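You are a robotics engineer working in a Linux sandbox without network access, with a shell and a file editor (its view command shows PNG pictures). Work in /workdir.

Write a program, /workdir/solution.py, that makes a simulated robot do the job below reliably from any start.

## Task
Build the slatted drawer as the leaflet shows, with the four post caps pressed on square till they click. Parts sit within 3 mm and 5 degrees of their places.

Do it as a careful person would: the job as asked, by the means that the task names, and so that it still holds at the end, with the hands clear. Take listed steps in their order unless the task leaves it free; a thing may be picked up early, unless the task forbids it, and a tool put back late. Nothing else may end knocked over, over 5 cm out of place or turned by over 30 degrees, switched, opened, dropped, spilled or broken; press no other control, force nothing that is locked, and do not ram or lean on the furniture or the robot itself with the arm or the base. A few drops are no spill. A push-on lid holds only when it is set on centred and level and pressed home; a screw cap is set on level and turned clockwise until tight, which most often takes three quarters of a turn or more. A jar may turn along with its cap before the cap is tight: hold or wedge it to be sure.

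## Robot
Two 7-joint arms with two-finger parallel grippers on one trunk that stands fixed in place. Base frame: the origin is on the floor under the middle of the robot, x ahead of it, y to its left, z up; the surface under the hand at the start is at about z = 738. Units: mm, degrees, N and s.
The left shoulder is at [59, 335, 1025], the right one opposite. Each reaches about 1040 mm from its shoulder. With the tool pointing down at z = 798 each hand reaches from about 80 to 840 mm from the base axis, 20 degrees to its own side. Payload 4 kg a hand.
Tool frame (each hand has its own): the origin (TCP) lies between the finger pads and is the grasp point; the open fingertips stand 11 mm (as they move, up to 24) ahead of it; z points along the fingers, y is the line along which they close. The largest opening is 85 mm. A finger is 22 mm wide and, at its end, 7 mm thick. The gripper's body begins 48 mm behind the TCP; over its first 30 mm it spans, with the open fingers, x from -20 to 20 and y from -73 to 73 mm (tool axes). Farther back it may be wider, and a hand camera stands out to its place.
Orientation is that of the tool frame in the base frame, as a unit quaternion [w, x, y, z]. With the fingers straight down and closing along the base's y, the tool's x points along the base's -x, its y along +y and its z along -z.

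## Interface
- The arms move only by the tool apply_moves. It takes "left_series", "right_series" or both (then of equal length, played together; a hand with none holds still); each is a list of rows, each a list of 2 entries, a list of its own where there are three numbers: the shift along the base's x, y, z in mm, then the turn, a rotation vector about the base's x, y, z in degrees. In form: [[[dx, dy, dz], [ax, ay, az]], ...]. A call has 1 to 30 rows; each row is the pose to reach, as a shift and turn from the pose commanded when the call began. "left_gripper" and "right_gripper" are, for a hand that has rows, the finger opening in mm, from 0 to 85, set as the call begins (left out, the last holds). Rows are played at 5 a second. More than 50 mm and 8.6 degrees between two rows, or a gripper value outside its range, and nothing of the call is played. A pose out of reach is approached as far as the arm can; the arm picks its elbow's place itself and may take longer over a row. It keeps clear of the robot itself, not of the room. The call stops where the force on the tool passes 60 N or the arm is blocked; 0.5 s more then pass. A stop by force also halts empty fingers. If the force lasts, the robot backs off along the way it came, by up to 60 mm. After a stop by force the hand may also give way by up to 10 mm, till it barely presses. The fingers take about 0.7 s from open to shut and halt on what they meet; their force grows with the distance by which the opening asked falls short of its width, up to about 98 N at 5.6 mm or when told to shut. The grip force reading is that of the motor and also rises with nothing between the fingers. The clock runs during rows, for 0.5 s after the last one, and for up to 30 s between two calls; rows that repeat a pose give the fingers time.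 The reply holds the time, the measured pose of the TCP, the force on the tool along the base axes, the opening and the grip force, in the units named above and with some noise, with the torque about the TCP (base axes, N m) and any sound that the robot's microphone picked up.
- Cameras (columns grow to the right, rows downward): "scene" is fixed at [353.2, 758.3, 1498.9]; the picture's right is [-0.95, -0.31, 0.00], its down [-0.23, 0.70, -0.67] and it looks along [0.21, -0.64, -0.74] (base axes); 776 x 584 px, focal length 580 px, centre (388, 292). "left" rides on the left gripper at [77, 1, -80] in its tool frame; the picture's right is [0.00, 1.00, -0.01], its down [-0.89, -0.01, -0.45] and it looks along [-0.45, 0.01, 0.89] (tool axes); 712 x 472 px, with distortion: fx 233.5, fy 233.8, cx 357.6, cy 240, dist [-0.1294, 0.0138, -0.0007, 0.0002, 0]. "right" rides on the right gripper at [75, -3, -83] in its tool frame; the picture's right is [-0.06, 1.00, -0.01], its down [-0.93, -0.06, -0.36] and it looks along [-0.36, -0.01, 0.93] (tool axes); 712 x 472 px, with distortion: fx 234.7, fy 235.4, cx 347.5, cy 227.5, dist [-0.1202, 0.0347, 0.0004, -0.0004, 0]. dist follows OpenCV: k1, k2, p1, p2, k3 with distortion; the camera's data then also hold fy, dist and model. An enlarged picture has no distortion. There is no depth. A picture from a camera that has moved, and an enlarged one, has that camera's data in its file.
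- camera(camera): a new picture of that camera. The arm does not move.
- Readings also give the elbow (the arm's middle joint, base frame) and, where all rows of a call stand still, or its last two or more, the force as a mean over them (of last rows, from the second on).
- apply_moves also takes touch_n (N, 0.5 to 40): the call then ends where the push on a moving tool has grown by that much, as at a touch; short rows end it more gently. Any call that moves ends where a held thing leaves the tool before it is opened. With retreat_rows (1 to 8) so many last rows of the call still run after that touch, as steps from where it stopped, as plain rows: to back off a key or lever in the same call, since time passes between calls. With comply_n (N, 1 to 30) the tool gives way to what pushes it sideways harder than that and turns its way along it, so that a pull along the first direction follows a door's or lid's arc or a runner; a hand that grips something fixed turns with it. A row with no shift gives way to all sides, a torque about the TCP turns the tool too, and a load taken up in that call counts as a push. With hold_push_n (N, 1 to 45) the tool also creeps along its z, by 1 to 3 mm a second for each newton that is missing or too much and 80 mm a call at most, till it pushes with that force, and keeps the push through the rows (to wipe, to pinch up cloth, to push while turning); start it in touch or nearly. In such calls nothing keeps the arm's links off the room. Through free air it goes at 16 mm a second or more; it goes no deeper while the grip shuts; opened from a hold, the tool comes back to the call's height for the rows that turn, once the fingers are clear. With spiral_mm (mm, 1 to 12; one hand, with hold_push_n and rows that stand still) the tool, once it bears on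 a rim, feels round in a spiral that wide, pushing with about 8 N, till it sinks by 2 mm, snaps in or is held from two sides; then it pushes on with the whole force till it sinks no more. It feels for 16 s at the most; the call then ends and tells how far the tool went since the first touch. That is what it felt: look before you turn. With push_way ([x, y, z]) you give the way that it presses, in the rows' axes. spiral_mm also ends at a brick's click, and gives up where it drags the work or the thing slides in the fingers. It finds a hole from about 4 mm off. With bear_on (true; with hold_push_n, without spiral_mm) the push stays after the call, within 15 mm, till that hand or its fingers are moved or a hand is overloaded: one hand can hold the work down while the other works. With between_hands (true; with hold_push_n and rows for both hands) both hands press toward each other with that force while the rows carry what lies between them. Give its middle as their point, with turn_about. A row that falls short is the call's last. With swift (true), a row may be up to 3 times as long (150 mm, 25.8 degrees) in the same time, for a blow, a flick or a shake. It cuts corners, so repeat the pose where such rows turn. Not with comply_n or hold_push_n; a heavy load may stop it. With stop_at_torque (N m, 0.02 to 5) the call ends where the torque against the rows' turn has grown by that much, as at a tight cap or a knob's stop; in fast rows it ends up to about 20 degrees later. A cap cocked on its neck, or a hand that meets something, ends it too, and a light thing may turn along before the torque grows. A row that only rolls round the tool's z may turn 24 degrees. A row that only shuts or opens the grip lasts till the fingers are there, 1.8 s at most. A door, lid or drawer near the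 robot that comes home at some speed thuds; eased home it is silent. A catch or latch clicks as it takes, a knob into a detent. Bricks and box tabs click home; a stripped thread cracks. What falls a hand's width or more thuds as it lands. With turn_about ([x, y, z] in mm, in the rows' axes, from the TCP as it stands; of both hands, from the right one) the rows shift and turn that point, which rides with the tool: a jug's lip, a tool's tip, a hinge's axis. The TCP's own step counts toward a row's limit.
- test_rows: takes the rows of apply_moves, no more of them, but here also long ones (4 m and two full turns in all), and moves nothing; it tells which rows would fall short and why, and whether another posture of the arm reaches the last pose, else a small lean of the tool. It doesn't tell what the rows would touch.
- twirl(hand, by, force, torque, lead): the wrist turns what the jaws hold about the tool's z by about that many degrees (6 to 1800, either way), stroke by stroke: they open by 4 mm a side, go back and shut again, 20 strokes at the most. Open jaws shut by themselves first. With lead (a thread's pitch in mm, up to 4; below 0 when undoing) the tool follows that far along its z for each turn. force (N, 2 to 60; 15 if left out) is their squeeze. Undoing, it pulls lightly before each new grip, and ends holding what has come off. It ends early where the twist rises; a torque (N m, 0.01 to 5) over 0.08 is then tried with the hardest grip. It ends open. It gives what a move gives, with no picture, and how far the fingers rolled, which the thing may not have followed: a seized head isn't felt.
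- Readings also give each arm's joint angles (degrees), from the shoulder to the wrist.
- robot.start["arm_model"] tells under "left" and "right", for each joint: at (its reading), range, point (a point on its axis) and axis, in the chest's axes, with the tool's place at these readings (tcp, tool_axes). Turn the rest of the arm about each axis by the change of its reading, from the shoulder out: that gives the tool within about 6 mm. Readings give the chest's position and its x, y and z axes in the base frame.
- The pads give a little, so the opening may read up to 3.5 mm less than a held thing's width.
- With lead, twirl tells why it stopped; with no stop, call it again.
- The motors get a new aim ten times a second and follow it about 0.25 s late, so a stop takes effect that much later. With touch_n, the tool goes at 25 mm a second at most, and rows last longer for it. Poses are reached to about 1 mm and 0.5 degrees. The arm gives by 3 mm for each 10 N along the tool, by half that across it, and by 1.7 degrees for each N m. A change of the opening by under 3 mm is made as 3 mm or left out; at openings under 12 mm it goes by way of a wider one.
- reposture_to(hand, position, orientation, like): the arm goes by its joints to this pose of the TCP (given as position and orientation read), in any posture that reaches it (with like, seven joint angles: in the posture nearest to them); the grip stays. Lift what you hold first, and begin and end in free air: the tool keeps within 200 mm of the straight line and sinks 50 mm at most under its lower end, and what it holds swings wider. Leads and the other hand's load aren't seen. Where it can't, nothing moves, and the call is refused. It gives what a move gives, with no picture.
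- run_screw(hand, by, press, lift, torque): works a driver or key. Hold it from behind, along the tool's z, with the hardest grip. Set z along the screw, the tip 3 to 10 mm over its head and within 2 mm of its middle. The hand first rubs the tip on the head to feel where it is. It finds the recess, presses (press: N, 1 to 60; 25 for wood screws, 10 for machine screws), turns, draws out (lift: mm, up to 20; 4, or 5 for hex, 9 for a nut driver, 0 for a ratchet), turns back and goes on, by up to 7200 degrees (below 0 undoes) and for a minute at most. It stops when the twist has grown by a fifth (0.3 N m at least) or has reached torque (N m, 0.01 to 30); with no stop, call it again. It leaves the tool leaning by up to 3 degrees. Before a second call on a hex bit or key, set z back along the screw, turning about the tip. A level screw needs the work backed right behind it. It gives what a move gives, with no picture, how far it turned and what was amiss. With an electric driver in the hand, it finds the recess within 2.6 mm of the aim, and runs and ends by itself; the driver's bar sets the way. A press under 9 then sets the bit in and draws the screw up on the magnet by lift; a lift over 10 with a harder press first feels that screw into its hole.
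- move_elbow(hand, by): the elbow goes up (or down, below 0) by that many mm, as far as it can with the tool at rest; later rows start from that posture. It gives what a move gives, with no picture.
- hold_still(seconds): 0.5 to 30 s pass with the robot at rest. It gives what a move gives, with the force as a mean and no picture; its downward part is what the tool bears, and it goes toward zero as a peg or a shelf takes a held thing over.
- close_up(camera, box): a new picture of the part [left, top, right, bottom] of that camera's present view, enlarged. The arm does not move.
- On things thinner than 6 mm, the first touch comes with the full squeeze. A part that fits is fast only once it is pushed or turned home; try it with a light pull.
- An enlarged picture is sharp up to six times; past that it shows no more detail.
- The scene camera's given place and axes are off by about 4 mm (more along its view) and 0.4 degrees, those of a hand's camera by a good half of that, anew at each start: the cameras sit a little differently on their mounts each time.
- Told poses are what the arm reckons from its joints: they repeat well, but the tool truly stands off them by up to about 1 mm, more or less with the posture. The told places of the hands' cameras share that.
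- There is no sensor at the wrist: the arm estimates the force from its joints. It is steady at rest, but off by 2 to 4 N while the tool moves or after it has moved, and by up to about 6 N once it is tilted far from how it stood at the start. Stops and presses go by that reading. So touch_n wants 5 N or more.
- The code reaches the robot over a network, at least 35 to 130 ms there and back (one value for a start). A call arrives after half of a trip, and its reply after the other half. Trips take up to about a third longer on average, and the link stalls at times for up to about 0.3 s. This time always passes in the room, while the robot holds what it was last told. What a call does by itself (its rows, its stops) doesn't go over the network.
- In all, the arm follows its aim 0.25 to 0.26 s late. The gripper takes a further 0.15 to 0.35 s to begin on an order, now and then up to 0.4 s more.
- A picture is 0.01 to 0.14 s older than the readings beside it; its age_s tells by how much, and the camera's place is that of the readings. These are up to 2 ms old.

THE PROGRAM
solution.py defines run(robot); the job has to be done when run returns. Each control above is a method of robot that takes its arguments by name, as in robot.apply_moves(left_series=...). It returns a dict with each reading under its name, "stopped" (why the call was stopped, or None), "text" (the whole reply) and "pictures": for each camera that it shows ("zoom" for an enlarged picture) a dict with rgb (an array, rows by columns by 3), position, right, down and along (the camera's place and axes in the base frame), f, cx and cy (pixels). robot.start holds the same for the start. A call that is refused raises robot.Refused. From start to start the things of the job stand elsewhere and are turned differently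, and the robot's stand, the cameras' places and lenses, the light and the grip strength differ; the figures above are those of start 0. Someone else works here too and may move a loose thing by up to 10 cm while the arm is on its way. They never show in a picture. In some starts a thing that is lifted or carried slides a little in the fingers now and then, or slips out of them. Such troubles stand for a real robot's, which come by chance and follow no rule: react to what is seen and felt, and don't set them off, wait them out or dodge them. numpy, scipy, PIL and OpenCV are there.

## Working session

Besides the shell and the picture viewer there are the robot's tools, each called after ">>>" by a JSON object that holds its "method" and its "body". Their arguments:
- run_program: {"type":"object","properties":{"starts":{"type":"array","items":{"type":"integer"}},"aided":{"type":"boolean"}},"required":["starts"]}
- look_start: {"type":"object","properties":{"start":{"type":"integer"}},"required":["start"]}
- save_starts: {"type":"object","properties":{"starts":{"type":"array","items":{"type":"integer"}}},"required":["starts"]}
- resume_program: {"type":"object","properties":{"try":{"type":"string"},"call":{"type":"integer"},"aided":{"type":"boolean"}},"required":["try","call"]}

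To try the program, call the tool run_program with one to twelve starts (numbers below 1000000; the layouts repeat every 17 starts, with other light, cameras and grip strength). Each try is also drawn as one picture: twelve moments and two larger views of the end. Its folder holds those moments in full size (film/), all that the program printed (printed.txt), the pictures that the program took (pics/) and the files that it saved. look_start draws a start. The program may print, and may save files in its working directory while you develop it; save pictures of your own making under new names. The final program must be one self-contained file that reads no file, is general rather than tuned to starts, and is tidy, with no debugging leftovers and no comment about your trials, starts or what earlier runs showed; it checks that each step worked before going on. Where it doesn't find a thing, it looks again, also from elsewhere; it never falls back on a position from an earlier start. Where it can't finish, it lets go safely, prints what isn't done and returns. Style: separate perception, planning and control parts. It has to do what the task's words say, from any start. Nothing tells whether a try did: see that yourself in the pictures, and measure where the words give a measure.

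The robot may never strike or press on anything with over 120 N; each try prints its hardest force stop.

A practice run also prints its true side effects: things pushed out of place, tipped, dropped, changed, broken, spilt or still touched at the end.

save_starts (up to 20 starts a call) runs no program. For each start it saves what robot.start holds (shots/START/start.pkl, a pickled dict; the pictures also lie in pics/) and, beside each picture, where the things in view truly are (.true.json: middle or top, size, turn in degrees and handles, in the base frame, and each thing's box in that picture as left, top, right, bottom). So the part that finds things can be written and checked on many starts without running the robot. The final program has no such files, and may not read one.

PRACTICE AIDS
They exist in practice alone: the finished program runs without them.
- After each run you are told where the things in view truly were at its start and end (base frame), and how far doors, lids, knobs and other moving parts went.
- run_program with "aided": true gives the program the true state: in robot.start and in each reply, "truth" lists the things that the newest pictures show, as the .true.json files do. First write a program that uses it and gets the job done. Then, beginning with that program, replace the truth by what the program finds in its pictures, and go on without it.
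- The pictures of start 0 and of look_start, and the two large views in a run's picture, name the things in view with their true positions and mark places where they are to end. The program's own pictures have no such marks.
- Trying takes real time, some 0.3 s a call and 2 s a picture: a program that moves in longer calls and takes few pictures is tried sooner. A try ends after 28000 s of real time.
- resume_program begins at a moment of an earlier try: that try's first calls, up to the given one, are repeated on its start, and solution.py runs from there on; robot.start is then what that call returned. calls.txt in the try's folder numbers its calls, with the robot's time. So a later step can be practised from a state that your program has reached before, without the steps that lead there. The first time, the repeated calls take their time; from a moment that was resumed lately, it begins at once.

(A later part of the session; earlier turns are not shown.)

```bash
cd /workdir && cat dev/build.sh && ls src dev && wc -l src/*.py && ls runs | tail -12
```

```text
#!/bin/bash
# build.sh -> final solution.py ; build.sh dev [extra] -> with the development harness
cd /workdir
if [ "$1" = dev ]; then cat src/*.py dev/tail.py ${2:+dev/$2.py} > solution.py; else cat src/*.py | grep -v '^ *DEBUG(' > solution.py; fi
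python3 dev/names.py; python3 -c "compile(open('solution.py').read(),'solution.py','exec')" && wc -l solution.py
dev:
base0.py
build.sh
col.py
collect.py
colours.pkl
ed.py
falls.py
ins.py
lib.py
m.jpg
m.png
m1.jpg
m2.jpg
mont.py
names.py
reach.py
rect.py
replay.py
sheet.py
sheet_a.jpg
sheet_b.jpg
state.py
states
story.sh
sum.sh
surveys.py
t1.py
t10.py
t11.py
t12.py
t13.py
t14.py
t15.py
t16.py
t17.py
t18.py
t2.py
t20.py
t21.py
t22.py
t23.py
t24.py
t25.py
t26.py
t27.py
t28.py
t29.py
t3.py
t30.py
t31.py
t32.py
t33.py
t34.py
t35.py
t36.py
t37.py
t38.py
t39.py
t4.py
t40.py
t41.py
t42.py
t43.py
t44.py
t45.py
t46.py
t47.py
t48.py
t49.py
t5.py
t6.py
t7.py
t8.py
t9.py
tail.py
v1.py
v2.py
x1.py
x2.py
x3.py
x4.py
x5.py
x6.py

src:
a_geometry.py
b_models.py
c_perception.py
c_strays.py
d_scene.py
e_planning.py
f_control.py
g_job.py
   163 src/a_geometry.py
   251 src/b_models.py
   588 src/c_perception.py
   182 src/c_strays.py
   281 src/d_scene.py
   471 src/e_planning.py
   173 src/f_control.py
   549 src/g_job.py
  2658 total
034_start290
035_start289
036_start300
036_start301
036_start302
036_start303
036_start304
036_start305
036_start306
036_start307
036_start308
036_start309
```

```bash
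cd /workdir && diff -r /tmp/src_036 src | head -200
```

```text
diff -r /tmp/src_036/a_geometry.py src/a_geometry.py
2a3,6
> The hands' cameras survey the table, and edge models of the parts are fitted to their pictures.
> Each part is looked at closely, gripped, lined up over its seat, felt in and checked. After any
> trouble the table is surveyed anew, fallen parts are picked up, and the work goes on.
> 
diff -r /tmp/src_036/c_strays.py src/c_strays.py
82c82,83
<             poses.append(frame(line.mean(axis=0) + (4 * slide - sign * half[axis]) * way + rotation @ half, rotation))
---
>             corner = line.mean(axis=0) + (4 * slide - sign * half[axis]) * way
>             poses.append(frame(corner + rotation @ half, rotation))
124c125,126
<         feet = [fit_stray(replace(way, kind=POST_FOOT), views, [way, *others], (0.5, 0.5, 0.5, 0, 0, 0)) for way in ways]
---
>         feet = [fit_stray(replace(way, kind=POST_FOOT), views, [way, *others], (0.5, 0.5, 0.5, 0, 0, 0))
>                 for way in ways]
142c144,145
<             if facing * unit(view.pose[:3, 3] - cap.middle()) @ cap.pose[:3, 2] > 0.38 and view.shows(face, []).all():
---
>             squareness = facing * unit(view.pose[:3, 3] - cap.middle()) @ cap.pose[:3, 2]
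>             if squareness > 0.38 and view.shows(face, []).all():
diff -r /tmp/src_036/e_planning.py src/e_planning.py
187,188c187,188
<             pose = (core.pose @ frame(offset * axes[along] + inward * z, np.column_stack([np.cross(y, z), y, z]) @ lean)
<                     @ frame((PAD - fingertip(width)) * Z))
---
>             pads = frame(offset * axes[along] + inward * z, np.column_stack([np.cross(y, z), y, z]) @ lean)
>             pose = core.pose @ pads @ frame((PAD - fingertip(width)) * Z)
309c309
< def meeting(arms, tools, height):
---
> def meeting(arms, tools, table):
319c319
<         pose = frame((x, 0, height), turn(yaw * Z) @ turn(pitch * Y)) @ centred
---
>         pose = frame((x, 0, table + MEETING_HEIGHT), turn(yaw * Z) @ turn(pitch * Y)) @ centred
336a337
>         goals = [goal for seat in seats for goal in seat.turns(part.shape.symmetry)]
338c339
<                         *(planner.put_costs(part, goal) for seat in seats for goal in seat.turns(part.shape.symmetry)),
---
>                         *(planner.put_costs(part, goal) for goal in goals),
350c351
<             strain, pose = meeting([giver.arm, taker.arm], [hold.pose, grip.pose], self.scene.table + MEETING_HEIGHT)
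---
>             strain, pose = meeting([giver.arm, taker.arm], [hold.pose, grip.pose], self.scene.table)
diff -r /tmp/src_036/f_control.py src/f_control.py
24a25,30
>     def call(self, control, **arguments):
>         try:
>             return control(**arguments)
>         except self.robot.Refused as refusal:
>             raise Trouble(f"the robot refused a call: {refusal}") from refusal
> 
67c73,74
<             pixels = (self.lens["cx"], self.lens["cy"]) + self.lens["f"] * rays * (1 + k1 * square + k2 * square ** 2)
---
>             bent = rays * (1 + k1 * square + k2 * square ** 2)
>             pixels = (self.lens["cx"], self.lens["cy"]) + self.lens["f"] * bent
70c77
<         reply = self.robot.close_up(camera=self.side, box=[int(edge) for edge in (*low, *high)])
---
>         reply = self.call(self.robot.close_up, camera=self.side, box=[int(edge) for edge in (*low, *high)])
76c83
<             options[f"{self.side}_gripper"] = self.opening = float(opening)
---
>             options[f"{self.side}_gripper"] = float(opening)
80,81c87,88
<             self.reply = self.robot.apply_moves(**{f"{self.side}_series": rows}, **options)
<             options.pop(f"{self.side}_gripper", None)
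---
>             self.reply = self.call(self.robot.apply_moves, **{f"{self.side}_series": rows}, **options)
>             self.opening = options.pop(f"{self.side}_gripper", self.opening)
diff -r /tmp/src_036/g_job.py src/g_job.py
75,76c75
<         spots = [bottom.pose @ upright(-35 * np.cos(np.radians(spin)), 0, fingertip(0), spin) @ frame(rotation=FINGERS_DOWN)
<                  for spin in (0, 180)]
---
>         spots = [bottom.pose @ tool_pose((x, 0, fingertip(0)), spin) for x, spin in ((-35, 0), (35, 180))]
172c171
<         options = [(*meeting([hand.arm, other.arm], [own, view], self.scene.table + MEETING_HEIGHT), view)
---
>         options = [(*meeting([hand.arm, other.arm], [own, view], self.scene.table), view)
296c295,296
<         seen, support = fit_stray(part, views, self.scene.apart_from([part]), (3, 3, 3, 2, 2, 2), (8, 8, 8, 0, 0, 0))
---
>         others = self.scene.apart_from([part])
>         seen, support = fit_stray(part, views, others, (3, 3, 3, 2, 2, 2), (8, 8, 8, 0, 0, 0))
372,373c372,374
<         way = cheapest(Planner(scene, self.hands, part.kind).transfer(part, Spot(part.kind, None, motions[-1] @ part.pose, 0))
<                        for part in self.racked(SHORT)[:1] or self.racked(DIVIDER))
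---
>         ends = {part: Spot(part.kind, None, motions[-1] @ part.pose, 0)
>                 for part in self.racked(SHORT)[:1] or self.racked(DIVIDER)}
>         way = cheapest(Planner(scene, self.hands, part.kind).transfer(part, end) for part, end in ends.items())
417c418,419
<         return sorted(self.scene.loose(kind), key=lambda part: (part.base is not self.scene.bottom, part.pose[0, 3]))
---
>         scene = self.scene
>         return sorted(scene.loose(kind), key=lambda part: (part.base is not scene.bottom, part.pose[0, 3]))
```

>>> {"method": "run_program", "body": {"starts": [310,319,321,323], "aided": true}}

```text
start 310: the program ran to its end; ended at 1086 s after 541 calls; force stops 0; side effects: none; picture: runs/037_start310/film.png
truly, at the start (base frame, mm): drawer bottom middle [390.0, -53.0, 752.0], turned -92.0 degrees; corner post middle [492.0, -258.0, 809.0], turned -13.0 degrees; corner post middle [478.0, -318.0, 809.0], turned -103.0 degrees; corner post middle [464.0, -377.0, 809.0], turned 170.0 degrees; corner post middle [449.0, -437.0, 809.0], turned -16.0 degrees; long slat middle [319.0, 236.0, 779.0], turned 85.0 degrees; long slat middle [355.0, 233.0, 779.0], turned 85.0 degrees; long slat middle [391.0, 230.0, 779.0], turned -95.0 degrees; long slat middle [427.0, 226.0, 779.0], turned 85.0 degrees; short slat middle [519.0, 246.0, 779.0], turned 82.0 degrees; short slat middle [554.0, 241.0, 779.0], turned 82.0 degrees; short slat middle [590.0, 235.0, 779.0], turned 82.0 degrees; short slat middle [626.0, 230.0, 779.0], turned 82.0 degrees; divider middle [661.0, 225.0, 806.0], turned 82.0 degrees; post cap middle [302.0, -359.0, 750.0], turned 94.0 degrees; post cap middle [257.0, -265.0, 750.0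], turned -178.0 degrees
truly, at the end (base frame, mm): drawer bottom middle [390.0, -51.0, 752.0], turned -92.0 degrees; corner post middle [312.0, -171.0, 807.0], turned -2.0 degrees; corner post middle [319.0, 73.0, 807.0], turned -92.0 degrees; corner post middle [468.0, 68.0, 807.0], turned 178.0 degrees; corner post middle [460.0, -176.0, 807.0], turned 88.0 degrees; long slat middle [319.0, 236.0, 779.0], turned 85.0 degrees; long slat middle [355.0, 233.0, 779.0], turned 85.0 degrees; long slat middle [391.0, 230.0, 779.0], turned -95.0 degrees; long slat middle [427.0, 226.0, 779.0], turned 85.0 degrees; short slat middle [385.0, -173.0, 786.0], turned 178.0 degrees; short slat middle [568.0, 204.0, 782.0], turned 96.0 degrees; short slat middle [594.0, 200.0, 780.0], turned 96.0 degrees; short slat middle [628.0, 204.0, 779.0], turned 96.0 degrees; divider middle [664.0, 208.0, 806.0], turned 96.0 degrees; post cap middle [302.0, -359.0, 750.0], turned 94.0 degrees; post cap middle [257.0, -265.0, 750.0], turned -178.0 degrees
Not done: a short slat lay where the fingers could not close on it. Not in place: 1 x divider, 4 x long slat, 3 x short slat, 4 x post cap

start 319: the program ran to its end; ended at 1340 s after 636 calls; force stops 0; side effects: none; picture: runs/037_start319/film.png
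truly, at the start (base frame, mm): drawer bottom middle [593.0, -23.0, 758.0], turned 71.0 degrees; corner post middle [566.0, -225.0, 809.0], turned -26.0 degrees; corner post middle [544.0, -276.0, 809.0], turned 161.0 degrees; corner post middle [522.0, -326.0, 809.0], turned -21.0 degrees; corner post middle [500.0, -377.0, 809.0], turned 154.0 degrees; long slat middle [507.0, 300.0, 782.0], turned 78.0 degrees; long slat middle [539.0, 293.0, 782.0], turned -101.0 degrees; long slat middle [570.0, 287.0, 782.0], turned 78.0 degrees; long slat middle [602.0, 280.0, 782.0], turned 78.0 degrees; short slat middle [732.0, 251.0, 782.0], turned -101.0 degrees; short slat middle [764.0, 245.0, 782.0], turned 79.0 degrees; short slat middle [795.0, 239.0, 782.0], turned 79.0 degrees; short slat middle [827.0, 232.0, 782.0], turned 79.0 degrees; divider middle [859.0, 226.0, 806.0], turned 79.0 degrees; post cap middle [658.0, -217.0, 756.0], turned -154.0 degrees; post cap middle [487.0, -449.0, 756.0], turned -122.0 degrees
truly, at the end (base frame, mm): drawer bottom middle [595.0, -23.0, 758.0], turned 71.0 degrees; corner post middle [497.0, -105.0, 807.0], turned -18.0 degrees; corner post middle [623.0, -148.0, 807.0], turned 70.0 degrees; corner post middle [567.0, 102.0, 807.0], turned -109.0 degrees; corner post middle [693.0, 59.0, 807.0], turned 161.0 degrees; long slat middle [658.0, -45.0, 788.0], turned 71.0 degrees; long slat middle [532.0, -1.0, 788.0], turned -109.0 degrees; long slat middle [532.0, -2.0, 831.0], turned 71.0 degrees; long slat middle [659.0, -45.0, 831.0], turned -109.0 degrees; short slat middle [630.0, 80.0, 788.0], turned 161.0 degrees; short slat middle [560.0, -127.0, 788.0], turned -19.0 degrees; short slat middle [630.0, 81.0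, 831.0], turned -19.0 degrees; short slat middle [573.0, -96.0, 787.0], turned -2.0 degrees; divider middle [731.0, 251.0, 806.0], turned -102.0 degrees; post cap middle [658.0, -217.0, 756.0], turned -154.0 degrees; post cap middle [487.0, -449.0, 756.0], turned -122.0 degrees
Not done: no short slat can be taken to its place. Not in place: 1 x divider, 1 x short slat, 4 x post cap

start 321: the program ran to its end; ended at 1280 s after 623 calls; force stops 0; side effects: none; picture: runs/037_start321/film.png
truly, at the start (base frame, mm): drawer bottom middle [596.0, -92.0, 745.0], turned -2.0 degrees; corner post middle [555.0, -307.0, 801.0], turned -93.0 degrees; corner post middle [552.0, -368.0, 801.0], turned -93.0 degrees; corner post middle [549.0, -429.0, 801.0], turned -3.0 degrees; corner post middle [546.0, -491.0, 801.0], turned 91.0 degrees; long slat middle [504.0, 216.0, 772.0], turned 66.0 degrees; long slat middle [537.0, 201.0, 772.0], turned 66.0 degrees; long slat middle [570.0, 187.0, 772.0], turned 66.0 degrees; long slat middle [603.0, 173.0, 772.0], turned 66.0 degrees; short slat middle [645.0, 107.0, 772.0], turned 82.0 degrees; short slat middle [680.0, 101.0, 772.0], turned 82.0 degrees; short slat middle [716.0, 96.0, 772.0], turned 82.0 degrees; short slat middle [751.0, 91.0, 772.0], turned 82.0 degrees; divider middle [787.0, 86.0, 799.0], turned 82.0 degrees; post cap middle [736.0, -411.0, 743.0], turned -162.0 degrees; post cap middle [544.0, -573.0, 743.0], turned 56.0 degrees
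truly, at the end (base frame, mm): drawer bottom middle [596.0, -91.0, 745.0], turned -3.0 degrees; corner post middle [721.0, -23.0, 799.0], turned 177.0 degrees; corner post middle [714.0, -170.0, 799.0], turned 88.0 degrees; corner post middle [472.0, -159.0, 799.0], turned -3.0 degrees; corner post middle [478.0, -11.0, 799.0], turned -93.0 degrees; long slat middle [593.0, -165.0, 826.0], turned -3.0 degrees; long slat middle [599.0, -17.0, 826.0], turned 177.0 degrees; long slat middle [593.0, -165.0, 778.0], turned -3.0 degrees; long slat middle [600.0, -17.0, 778.0], turned 177.0 degrees; short slat middle [718.0, -96.0, 778.0], turned 87.0 degrees; short slat middle [474.0, -85.0, 778.0], turned -92.0 degrees; short slat middle [475.0, -85.0, 826.0], turned 88.0 degrees; short slat middle [717.0, -97.0, 826.0], turned 88.0 degrees; divider middle [596.0, -91.0, 788.0], turned 87.0 degrees; post cap middle [714.0, -170.0, 858.0], turned -3.0 degrees; post cap middle [721.0, -23.0, 858.0], turned -3.0 degrees
The drawer is built, and all four caps have clicked.

start 323: the program ran to its end; ended at 811 s after 411 calls; force stops 0; side effects: none; picture: runs/037_start323/film.png
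truly, at the start (base frame, mm): drawer bottom middle [531.0, 40.0, 747.0], turned -85.0 degrees; corner post middle [680.0, -174.0, 798.0], turned 140.0 degrees; corner post middle [645.0, -216.0, 798.0], turned 44.0 degrees; corner post middle [610.0, -258.0, 798.0], turned -40.0 degrees; corner post middle [575.0, -300.0, 798.0], turned -42.0 degrees; long slat middle [432.0, 406.0, 771.0], turned 74.0 degrees; long slat middle [463.0, 397.0, 771.0], turned 74.0 degrees; long slat middle [494.0, 389.0, 771.0], turned 74.0 degrees; long slat middle [525.0, 380.0, 771.0], turned 74.0 degrees; short slat middle [694.0, 316.0, 771.0], turned 71.0 degrees; short slat middle [725.0, 305.0, 771.0], turned 71.0 degrees; short slat middle [755.0, 294.0, 771.0], turned 71.0 degrees; short slat middle [785.0, 284.0, 771.0], turned 71.0 degrees; divider middle [816.0, 273.0, 795.0], turned 71.0 degrees; post cap middle [564.0, -158.0, 745.0], turned -4.0 degrees; post cap middle [326.0, -105.0, 745.0], turned 94.0 degrees
truly, at the end (base frame, mm): drawer bottom middle [531.0, 39.0, 747.0], turned -85.0 degrees; corner post middle [587.0, 154.0, 796.0], turned -175.0 degrees; corner post middle [607.0, -64.0, 796.0], turned 96.0 degrees; corner post middle [474.0, -75.0, 796.0], turned 5.0 degrees; corner post middle [455.0, 142.0, 796.0], turned -85.0 degrees; long slat middle [432.0, 406.0, 771.0], turned 74.0 degrees; long slat middle [463.0, 397.0, 771.0], turned 74.0 degrees; long slat middle [494.0, 389.0, 771.0], turned 74.0 degrees; long slat middle [525.0, 380.0, 771.0], turned 74.0 degrees; short slat middle [540.0, -70.0, 777.0], turned 5.0 degrees; short slat middle [559.0, 306.0, 742.0], turned 82.0 degrees; short slat middle [670.0, 324.0, 771.0], turned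 71.0 degrees; short slat middle [700.0, 314.0, 771.0], turned 71.0 degrees; divider middle [731.0, 303.0, 795.0], turned 71.0 degrees; post cap middle [564.0, -158.0, 745.0], turned -4.0 degrees; post cap middle [326.0, -105.0, 745.0], turned 94.0 degrees
Not done: a short slat lay where the fingers could not close on it. Not in place: 1 x divider, 4 x long slat, 3 x short slat, 4 x post cap
Not done: the short rack is not back in its place.
```

```bash
cd /workdir && cat dev/x5.py; cat dev/story.sh; N=40 dev/story.sh 037
```

```text
# experiment: lets some parts fall on their way, to exercise the recovery
_x = dict(n=Counter(), rng=None, armed=False); _pick = Builder.pick; _follow = Hand.follow
def pick(self, hand, part, grip):
    _pick(self, hand, part, grip)
    if _x['rng'] is None:
        rng = _x['rng'] = np.random.default_rng(int(self.scene.scale * 1e7))
        _x['plan'] = {k: rng.integers(KIT[k]) for k in rng.choice([POST, LONG, SHORT, DIVIDER, CAP], 3, replace=False)}; DEBUG('PLAN', _x['plan'])
    _x['armed'] = _x['plan'].get(part.kind) == _x['n'][part.kind]; _x['n'][part.kind] += 1
def follow(self, poses, opening=None):
    if _x['armed'] and self.load and len(poses) > 3:
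        _x['armed'] = False; route = pace([self.aim, *poses]); k = _x['rng'].integers(2, max(3, len(route) - 3)); kind = self.load.kind
        self.play(route[:k]); self.load = None
        self.play(route[k:k + 3], min(85, self.grip.opening + 12)); self.set_fingers(0)
        raise Trouble('INDUCED fall of a %s at %d/%d' % (kind, k, len(route)))
    _follow(self, poses, opening)
Builder.pick = pick; Hand.follow = follow
#!/bin/bash
for p in "$@"; do for r in /workdir/runs/$p*; do echo "== ${r##*/}"; grep -E "TROUBLE|!|side view|examine|Error|Enough:|REFUSED|HANDOVER|admit|pick up|close in|DRAG|dragged|TRANSFER" $r/log.txt | grep -vE "heard: (snap|thud)$|reposture_to $" | sed -E 's/side view \[[^]]*\]/side view/; s/; the commanded.*//; s/\] err\([^)]*\) err/] err/' | cut -c1-140 | head -${N:-30}; done; done
== 037_start310
 57   96.3 TRANSFER corner post right tilt 0 cost 1.6 seat [-116.   71.    0.]
 71  139.0 TRANSFER corner post right tilt 0 cost 0.8 seat [-116.  -71.    0.]
 85  166.9 TRANSFER corner post right tilt 0 cost 0.8 seat [116. -71.   0.]
101  196.9 TRANSFER corner post right tilt 0 cost 0.8 seat [116.  71.   0.]
110  215.2 TROUBLE INDUCED fall of a corner post at 7/18
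153  293.4   admit corner post 0.89 101 err(-1.0 -0.3 -1.2, -127.8 tilt 101)
153  293.4   pick up corner post left 1.7 legs 1 width 27 lean 14 37
158  312.6   close in corner post 0.99 [-0.2 0.6 -0.0 | 1.1 -1.0 -0.1] err(0.3 0.3 1.4, -126.6 tilt 101) 
162  319.9 HANDOVER corner post left [531.  23. 970.] 90
168  335.9   close in corner post 0.91 [-0.2 0.4 1.3 | 0.1 -1.1 -0.1] err(0.3 -0.3 0.6, 105.0 tilt 48) 
173  344.6 TRANSFER corner post right tilt 0 cost 0.4 seat [116.  71.   0.]
185  370.7 TRANSFER corner post right tilt 0 cost 1.3 seat [116.  71.   0.]
216  432.3 TRANSFER post cap right tilt -10 cost 6.0 stopover [ 400. -260.  743.]
219  444.1 TROUBLE a post cap is not where it was seen
261  515.2   admit post cap 1.0 0 at(246 -65 750, 46)
261  515.2 TRANSFER short slat left tilt 0 cost 2.6 seat [-116.    0.    0.]
276  557.0 TRANSFER short slat left tilt 0 cost 2.5 seat [116.   0.   0.]
285  577.4 TROUBLE INDUCED fall of a short slat at 2/18
330  651.5   admit short slat 0.86 49 err(-1.6 0.0 0.6, -0.2 tilt 59)
330  651.5 DRAG left [576. 323. 807.] [568. 263. 807.] 5 0
334  672.3   dragged False [ 0. -0. -5.] [1.5, -0.4, 0.6]
335  673.7 TROUBLE a short slat lay where the fingers could not close on it
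379  754.0   admit short slat 0.87 49 err(-1.4 -0.3 1.0, -0.1 tilt 59)
379  754.0 DRAG left [577. 100. 807.] [574. 129. 807.] 3 0
383  773.6   dragged False [ 0.  1. -5.] [0.5, -0.2, 0.6]
384  775.0 TROUBLE a short slat lay where the fingers could not close on it
429  855.5   admit short slat 0.87 49 err(-1.9 -0.4 0.8, -0.1 tilt 59)
429  855.5   pick up short slat left 12.8 legs 1 width 8 lean 62 2
430  869.2    ! apply_moves left hand out of reach, approached as far as the arm can: row 11 (row 11: joint 6 at its end (1 is at the should
434  872.2   close in short slat 0.62 [2.0 -11.0 0.5 | -1.2 -1.9 0.6] err(0.8 -12.2 -0.1, 1.6 tilt 59) 
439  880.5 TROUBLE the left hand's grip failed
484  963.1   admit short slat 0.87 49 err(-1.7 0.1 0.9, -0.1 tilt 59)
484  963.1 DRAG left [577. 102. 807.] [575. 117. 807.] 2 0
488  982.0   dragged False [-0.  0. -5.] [1.3, -0.7, 0.6]
489  983.4 TROUBLE a short slat lay where the fingers could not close on it
534 1060.6   admit short slat 0.87 49 err(-1.7 0.0 0.7, -0.1 tilt 59)
534 1060.6 DRAG left [576. 111. 807.] [574. 126. 807.] 2 0
538 1078.9   dragged False [ 0.  0. -5.] [0.3, -0.4, -0.6]
539 1080.3 TROUBLE a short slat lay where the fingers could not close on it
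== 037_start319
 56   88.6 TRANSFER corner post right tilt 20 cost 6.4 seat [116. -71.   0.]
 70  133.2 TRANSFER corner post right tilt 0 cost 0.9 seat [-116.  -71.    0.]
 83  156.4 TRANSFER corner post right tilt 0 cost 0.8 seat [116.  71.   0.]
 96  180.2 TRANSFER corner post right tilt 0 cost 0.8 seat [-116.   71.    0.]
137  269.8 TRANSFER long slat right tilt 20 cost 8.3 seat [  0. -71.   0.]
157  323.4   side view 0.97 [-0.6 -1.3 5.1 | 0.3 -0.3 -0.0]
157  323.4   examine 0.0 [-1.7 3.4 -3.4 | 0.0 0.0 0.0]  err(-0.0 0.0 0.2, -0.4 tilt 48)
166  344.3 TRANSFER short slat left tilt 0 cost 3.4 seat [-116.    0.    0.]
181  381.5 TRANSFER long slat left tilt 0 cost 2.7 seat [ 0. 71.  0.]
195  412.5 TRANSFER short slat left tilt 0 cost 2.6 seat [116.   0.   0.]
226  479.1 TRANSFER divider left tilt 10 cost 2.7 stopover [ 0. 68. 28.]
236  504.5 TROUBLE INDUCED fall of a divider at 2/10
280  579.3   admit divider 0.99 90 err(-0.1 -0.7 0.0, 0.3 tilt 90)
280  579.3   pick up divider left 37.6 legs 1 width 71 lean 30 2
284  588.3   close in divider 0.99 [-0.8 0.1 1.3 | 0.2 0.6 0.1] err(-0.9 0.4 0.6, 0.4 tilt 90) 
291  603.9   side view 0.95 [0.6 -1.2 -1.9 | -0.0 -0.8 -0.2]
291  603.9   examine 0.4 [0.6 1.2 1.4 | 0.0 0.0 0.0]  err(-0.5 0.2 1.0, 0.3 tilt 133)
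291  603.9 HANDOVER divider left [492. -32. 965.] 109
298  620.6   close in divider 0.93 [-1.4 0.6 1.1 | 0.7 0.2 -0.7] err(-0.8 0.5 2.0, 0.3 tilt 28) 
308  646.1   side view 0.96 [-0.7 -0.2 -2.2 | 0.5 -0.2 -0.4]
308  646.1   examine 0.0 [1.4 -1.2 1.2 | 0.0 0.0 0.0]  err(0.4 0.1 -0.6, -0.1 tilt 57)
308  646.1 TRANSFER divider right tilt 40 cost 11.5 stopover [ 0. 68. 28.]
316  662.5 TRANSFER long slat left tilt 10 cost 11.4 seat [  0. -71.  45.]
331  702.0 TRANSFER long slat left tilt 0 cost 8.9 seat [ 0. 71. 45.]
348  738.8 TRANSFER short slat left tilt 0 cost 3.5 seat [-116.    0.   45.]
357  758.1 TROUBLE INDUCED fall of a short slat at 11/15
400  832.8   admit short slat 0.91 28 err(-0.2 0.0 0.6, -0.4 tilt 28)
400  832.8 TRANSFER short slat left tilt 0 cost 2.6 seat [116.   0.  45.]
414  877.4 TROUBLE no short slat can be taken to its place
456  950.8   admit short slat 0.84 28 err(13.6 -0.5 0.7, -0.6 tilt 28)
456  950.8 TROUBLE no short slat can be taken to its place
498 1038.2   admit short slat 0.9 28 err(0.2 0.0 0.3, -0.4 tilt 28)
498 1038.2 TROUBLE no short slat can be taken to its place
541 1126.8   admit short slat 0.91 28 err(0.1 -0.0 0.2, -0.3 tilt 28)
541 1126.8 TROUBLE no short slat can be taken to its place
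583 1211.1   admit short slat 0.82 28 err(13.8 -0.6 0.7, -0.3 tilt 28)
583 1211.1 TROUBLE no short slat can be taken to its place
625 1301.4   admit short slat 0.9 28 err(0.1 -0.1 0.3, -0.3 tilt 28)
625 1301.4 TROUBLE no short slat can be taken to its place
== 037_start321
 57   95.6 TRANSFER corner post right tilt 10 cost 2.4 seat [-116.  -71.    0.]
 74  145.5 TRANSFER corner post right tilt 0 cost 0.8 seat [116. -71.   0.]
 83  164.1 TROUBLE INDUCED fall of a corner post at 14/31
126  232.0   admit corner post 0.96 0 err(0.3 0.8 0.1, -0.3 tilt 0)
126  232.0   pick up corner post right 0.4 legs 0 width 27 lean 0 99
130  242.2   close in corner post 0.98 [-0.2 0.1 0.5 | 0.1 0.1 -0.1] err(-0.8 -0.4 0.5, -0.2 tilt 0) 
134  249.3 TRANSFER corner post right tilt 0 cost 0.4 seat [116. -71.   0.]
142  262.1 TRANSFER corner post right tilt 0 cost 0.8 seat [116.  71.   0.]
155  285.4 TRANSFER corner post right tilt 0 cost 0.8 seat [-116.   71.    0.]
198  381.4 TRANSFER short slat right tilt 10 cost 5.2 seat [-116.    0.    0.]
213  416.4 TRANSFER long slat right tilt 10 cost 3.8 seat [ 0. 71.  0.]
227  446.6 TRANSFER short slat left tilt 0 cost 2.6 seat [116.   0.   0.]
237  469.0 TROUBLE INDUCED fall of a short slat at 8/12
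280  541.1   admit short slat 0.95 0 err(0.5 0.7 -1.3, -0.5 tilt 0)
280  541.1   pick up short slat left 1.4 legs 0 width 8 lean 0 53
285  563.0   close in short slat 0.97 [-0.1 0.0 -1.5 | 1.2 0.2 -0.2] err(-0.8 -1.0 -0.2, -0.3 tilt 0) 
292  578.3   side view 0.94 [0.1 0.2 -0.2 | -0.1 -0.2 -0.6]
292  578.3   examine 0.0 [-0.0 0.1 0.1 | 0.0 0.0 0.0]  err(-0.3 -0.5 -0.1, 0.1 tilt 45)
292  578.3 TRANSFER short slat left tilt 0 cost 1.7 seat [116.   0.   0.]
301  599.5 TRANSFER long slat left tilt 0 cost 2.4 seat [  0. -71.   0.]
333  671.0 TRANSFER divider left tilt 20 cost 6.4 stopover [ 0. 68. 28.]
347  700.4 TRANSFER short slat left tilt 0 cost 15.2 stopover [116.   0.  45.]
360  725.5 TRANSFER short slat left tilt -40 cost 26.0 seat [-116.    0.   45.]
374  755.3 TRANSFER long slat right tilt 10 cost 3.8 seat [ 0. 71. 45.]
384  780.9 TROUBLE INDUCED fall of a long slat at 3/14
428  864.8   admit long slat 0.98 89 err(0.0 0.3 1.4, 0.2 tilt 90)
428  864.8   pick up long slat left 2.4 legs 1 width 8 lean 76 119
432  885.7   close in long slat 1.0 [0.2 -1.1 -0.7 | 0.2 -0.1 -0.6] err(0.2 -0.0 -1.4, 0.2 tilt 90) 
440  901.3   side view 0.86 [-0.9 0.0 6.7 | -0.3 -0.8 -1.3]
440  901.3   examine 0.0 [-1.7 -4.7 -4.6 | 0.0 0.0 0.0]  err(-0.1 -0.4 -7.1, -1.3 tilt 100)
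440  901.3 HANDOVER long slat left [545. -82. 912.] 75
447  919.1   close in long slat 0.98 [-3.6 0.2 8.7 | 1.3 0.0 -0.3] err(1.5 -0.2 8.9, -0.4 tilt 140) 
456  941.2   side view 0.98 [-1.2 -1.3 -9.1 | 0.0 0.3 0.8]
456  941.2   examine 0.0 [0.0 -6.4 6.5 | 0.0 0.0 0.0]  err(1.4 0.1 -0.3, -0.2 tilt 135)
456  941.2 TRANSFER long slat right tilt 0 cost 0.7 seat [  0. -71.  45.]
464  957.5 TRANSFER long slat right tilt 10 cost 6.3 seat [ 0. 71. 45.]
477  982.8 TRANSFER short slat None tilt None cost 0.0 seat [116.   0.  45.]
495 1022.4 TRANSFER divider left tilt 10 cost 2.2 seat [0. 0. 0.]
507 1052.6   side view 1.0 [-0.9 -1.0 12.5 | 0.1 1.3 -0.1]
507 1052.6   examine 0.0 [-2.2 -8.7 -8.7 | 0.0 -0.9 0.9]  err(-1.0 0.3 0.5, -0.1 tilt 46)
== 037_start323
 57   97.6 TRANSFER corner post right tilt 10 cost 3.1 seat [116. -71.   0.]
 71  140.8 TRANSFER corner post right tilt 0 cost 0.9 seat [-116.  -71.    0.]
 84  163.9 TRANSFER corner post right tilt 0 cost 0.8 seat [116.  71.   0.]
 97  186.8 TRANSFER corner post right tilt 0 cost 0.8 seat [-116.   71.    0.]
138  275.9 TRANSFER short slat left tilt 0 cost 2.7 seat [-116.    0.    0.]
152  304.4 TRANSFER short slat left tilt 0 cost 2.7 seat [116.   0.   0.]
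161  323.3 TROUBLE INDUCED fall of a short slat at 4/20
205  399.6   admit short slat 0.98 90 err(0.0 1.2 0.5, 0.4 tilt 90)
205  399.6 DRAG left [559. 311. 770.] [557. 296. 770.] 2 0
209  418.4   dragged True [ 1.  2. -0.] [0.9, 1.5, 4.6]
211  420.8 TROUBLE a short slat lay where the fingers could not close on it
255  497.2   admit short slat 0.98 90 err(-0.0 1.0 0.5, 0.4 tilt 90)
255  497.2 DRAG left [559. 309. 770.] [557. 294. 770.] 2 0
258  510.5   dragged True [-0.  1. -0.] [-0.1, 4.9, 5.3]
260  512.9 TROUBLE a short slat lay where the fingers could not close on it
305  591.4   admit short slat 0.98 90 err(-0.2 1.2 0.5, 0.4 tilt 90)
305  591.4 DRAG left [559. 307. 770.] [561. 322. 770.] 2 0
309  609.9   dragged True [ 0. -1. -0.] [-3.8, -4.1, 4.9]
310  611.3 TROUBLE a short slat lay where the fingers could not close on it
354  688.4   admit short slat 0.98 90 err(0.2 1.5 0.5, 0.4 tilt 90)
354  688.4 DRAG left [559. 309. 770.] [561. 323. 770.] 2 0
357  701.8   dragged True [ 0. -1. -0.] [-2.9, -5.3, 4.3]
358  703.2 TROUBLE a short slat lay where the fingers could not close on it
403  785.0   admit short slat 0.98 90 err(0.4 1.7 0.5, 0.4 tilt 90)
403  785.0 DRAG left [559. 310. 770.] [557. 295. 770.] 2 0
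407  803.8   dragged True [ 1.  2. -0.] [-0.4, 4.5, 7.7]
409  806.2 TROUBLE a short slat lay where the fingers could not close on it
```

View /workdir/runs/037_start310/film.png

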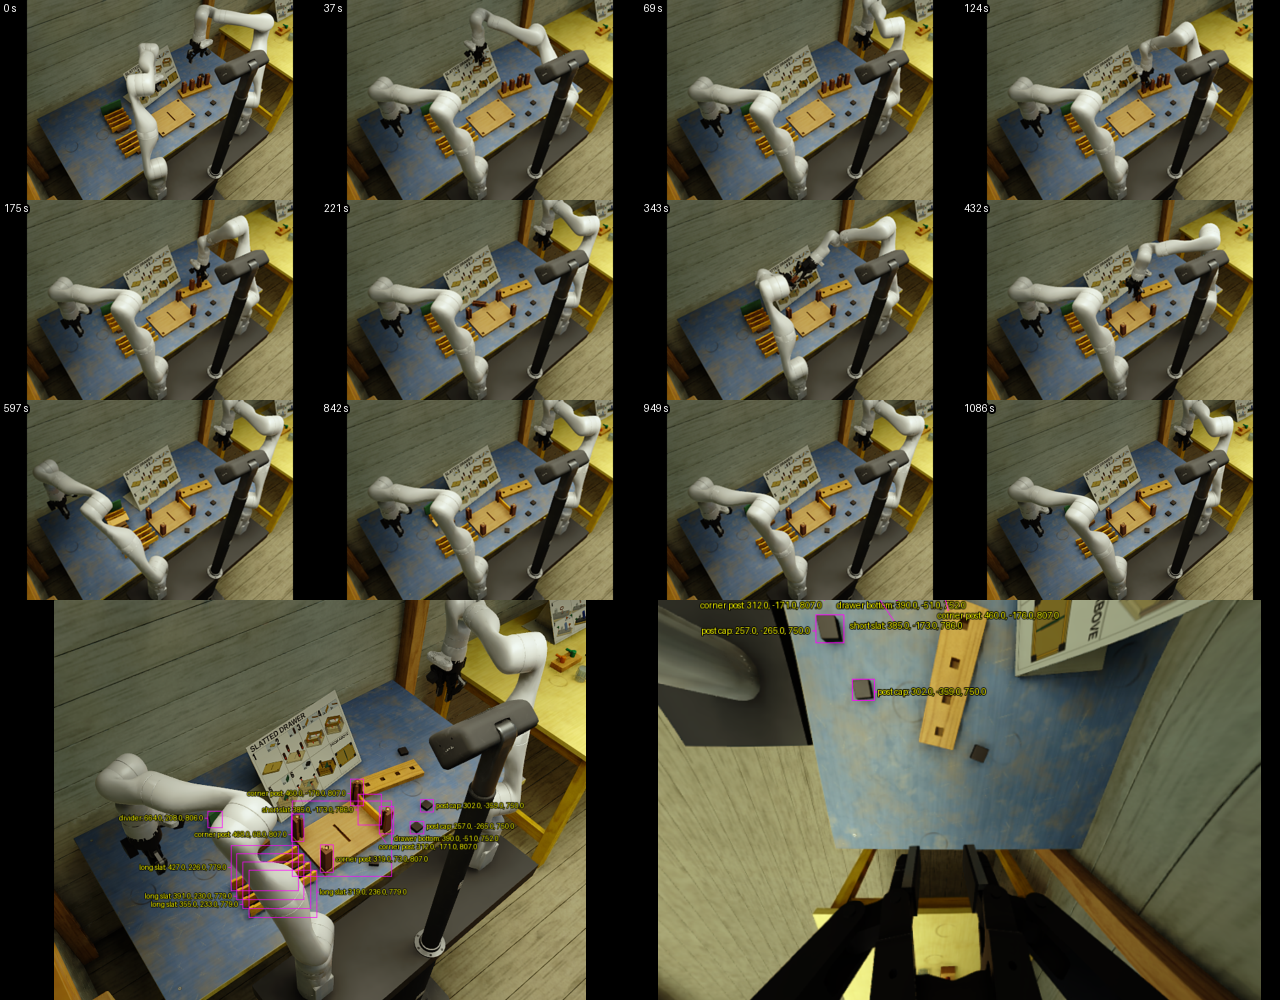

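```bash
cd /workdir && dev/build.sh && grep -n -iE "truth|DEBUG|open\(|pickle|INDUCED" solution.py | head; rm -rf /tmp/src_038; cp -r src /tmp/src_038; cp solution.py /tmp/solution_038.py; df -h /workdir | tail -1
```

```text
2625 solution.py
1845:def ways_into_the_open(scene, arms, part):
1880:    ways = ways_into_the_open(scene, [hand.arm for hand in hands], part)
/dev/vda        252G   19G   63G  23% /
```

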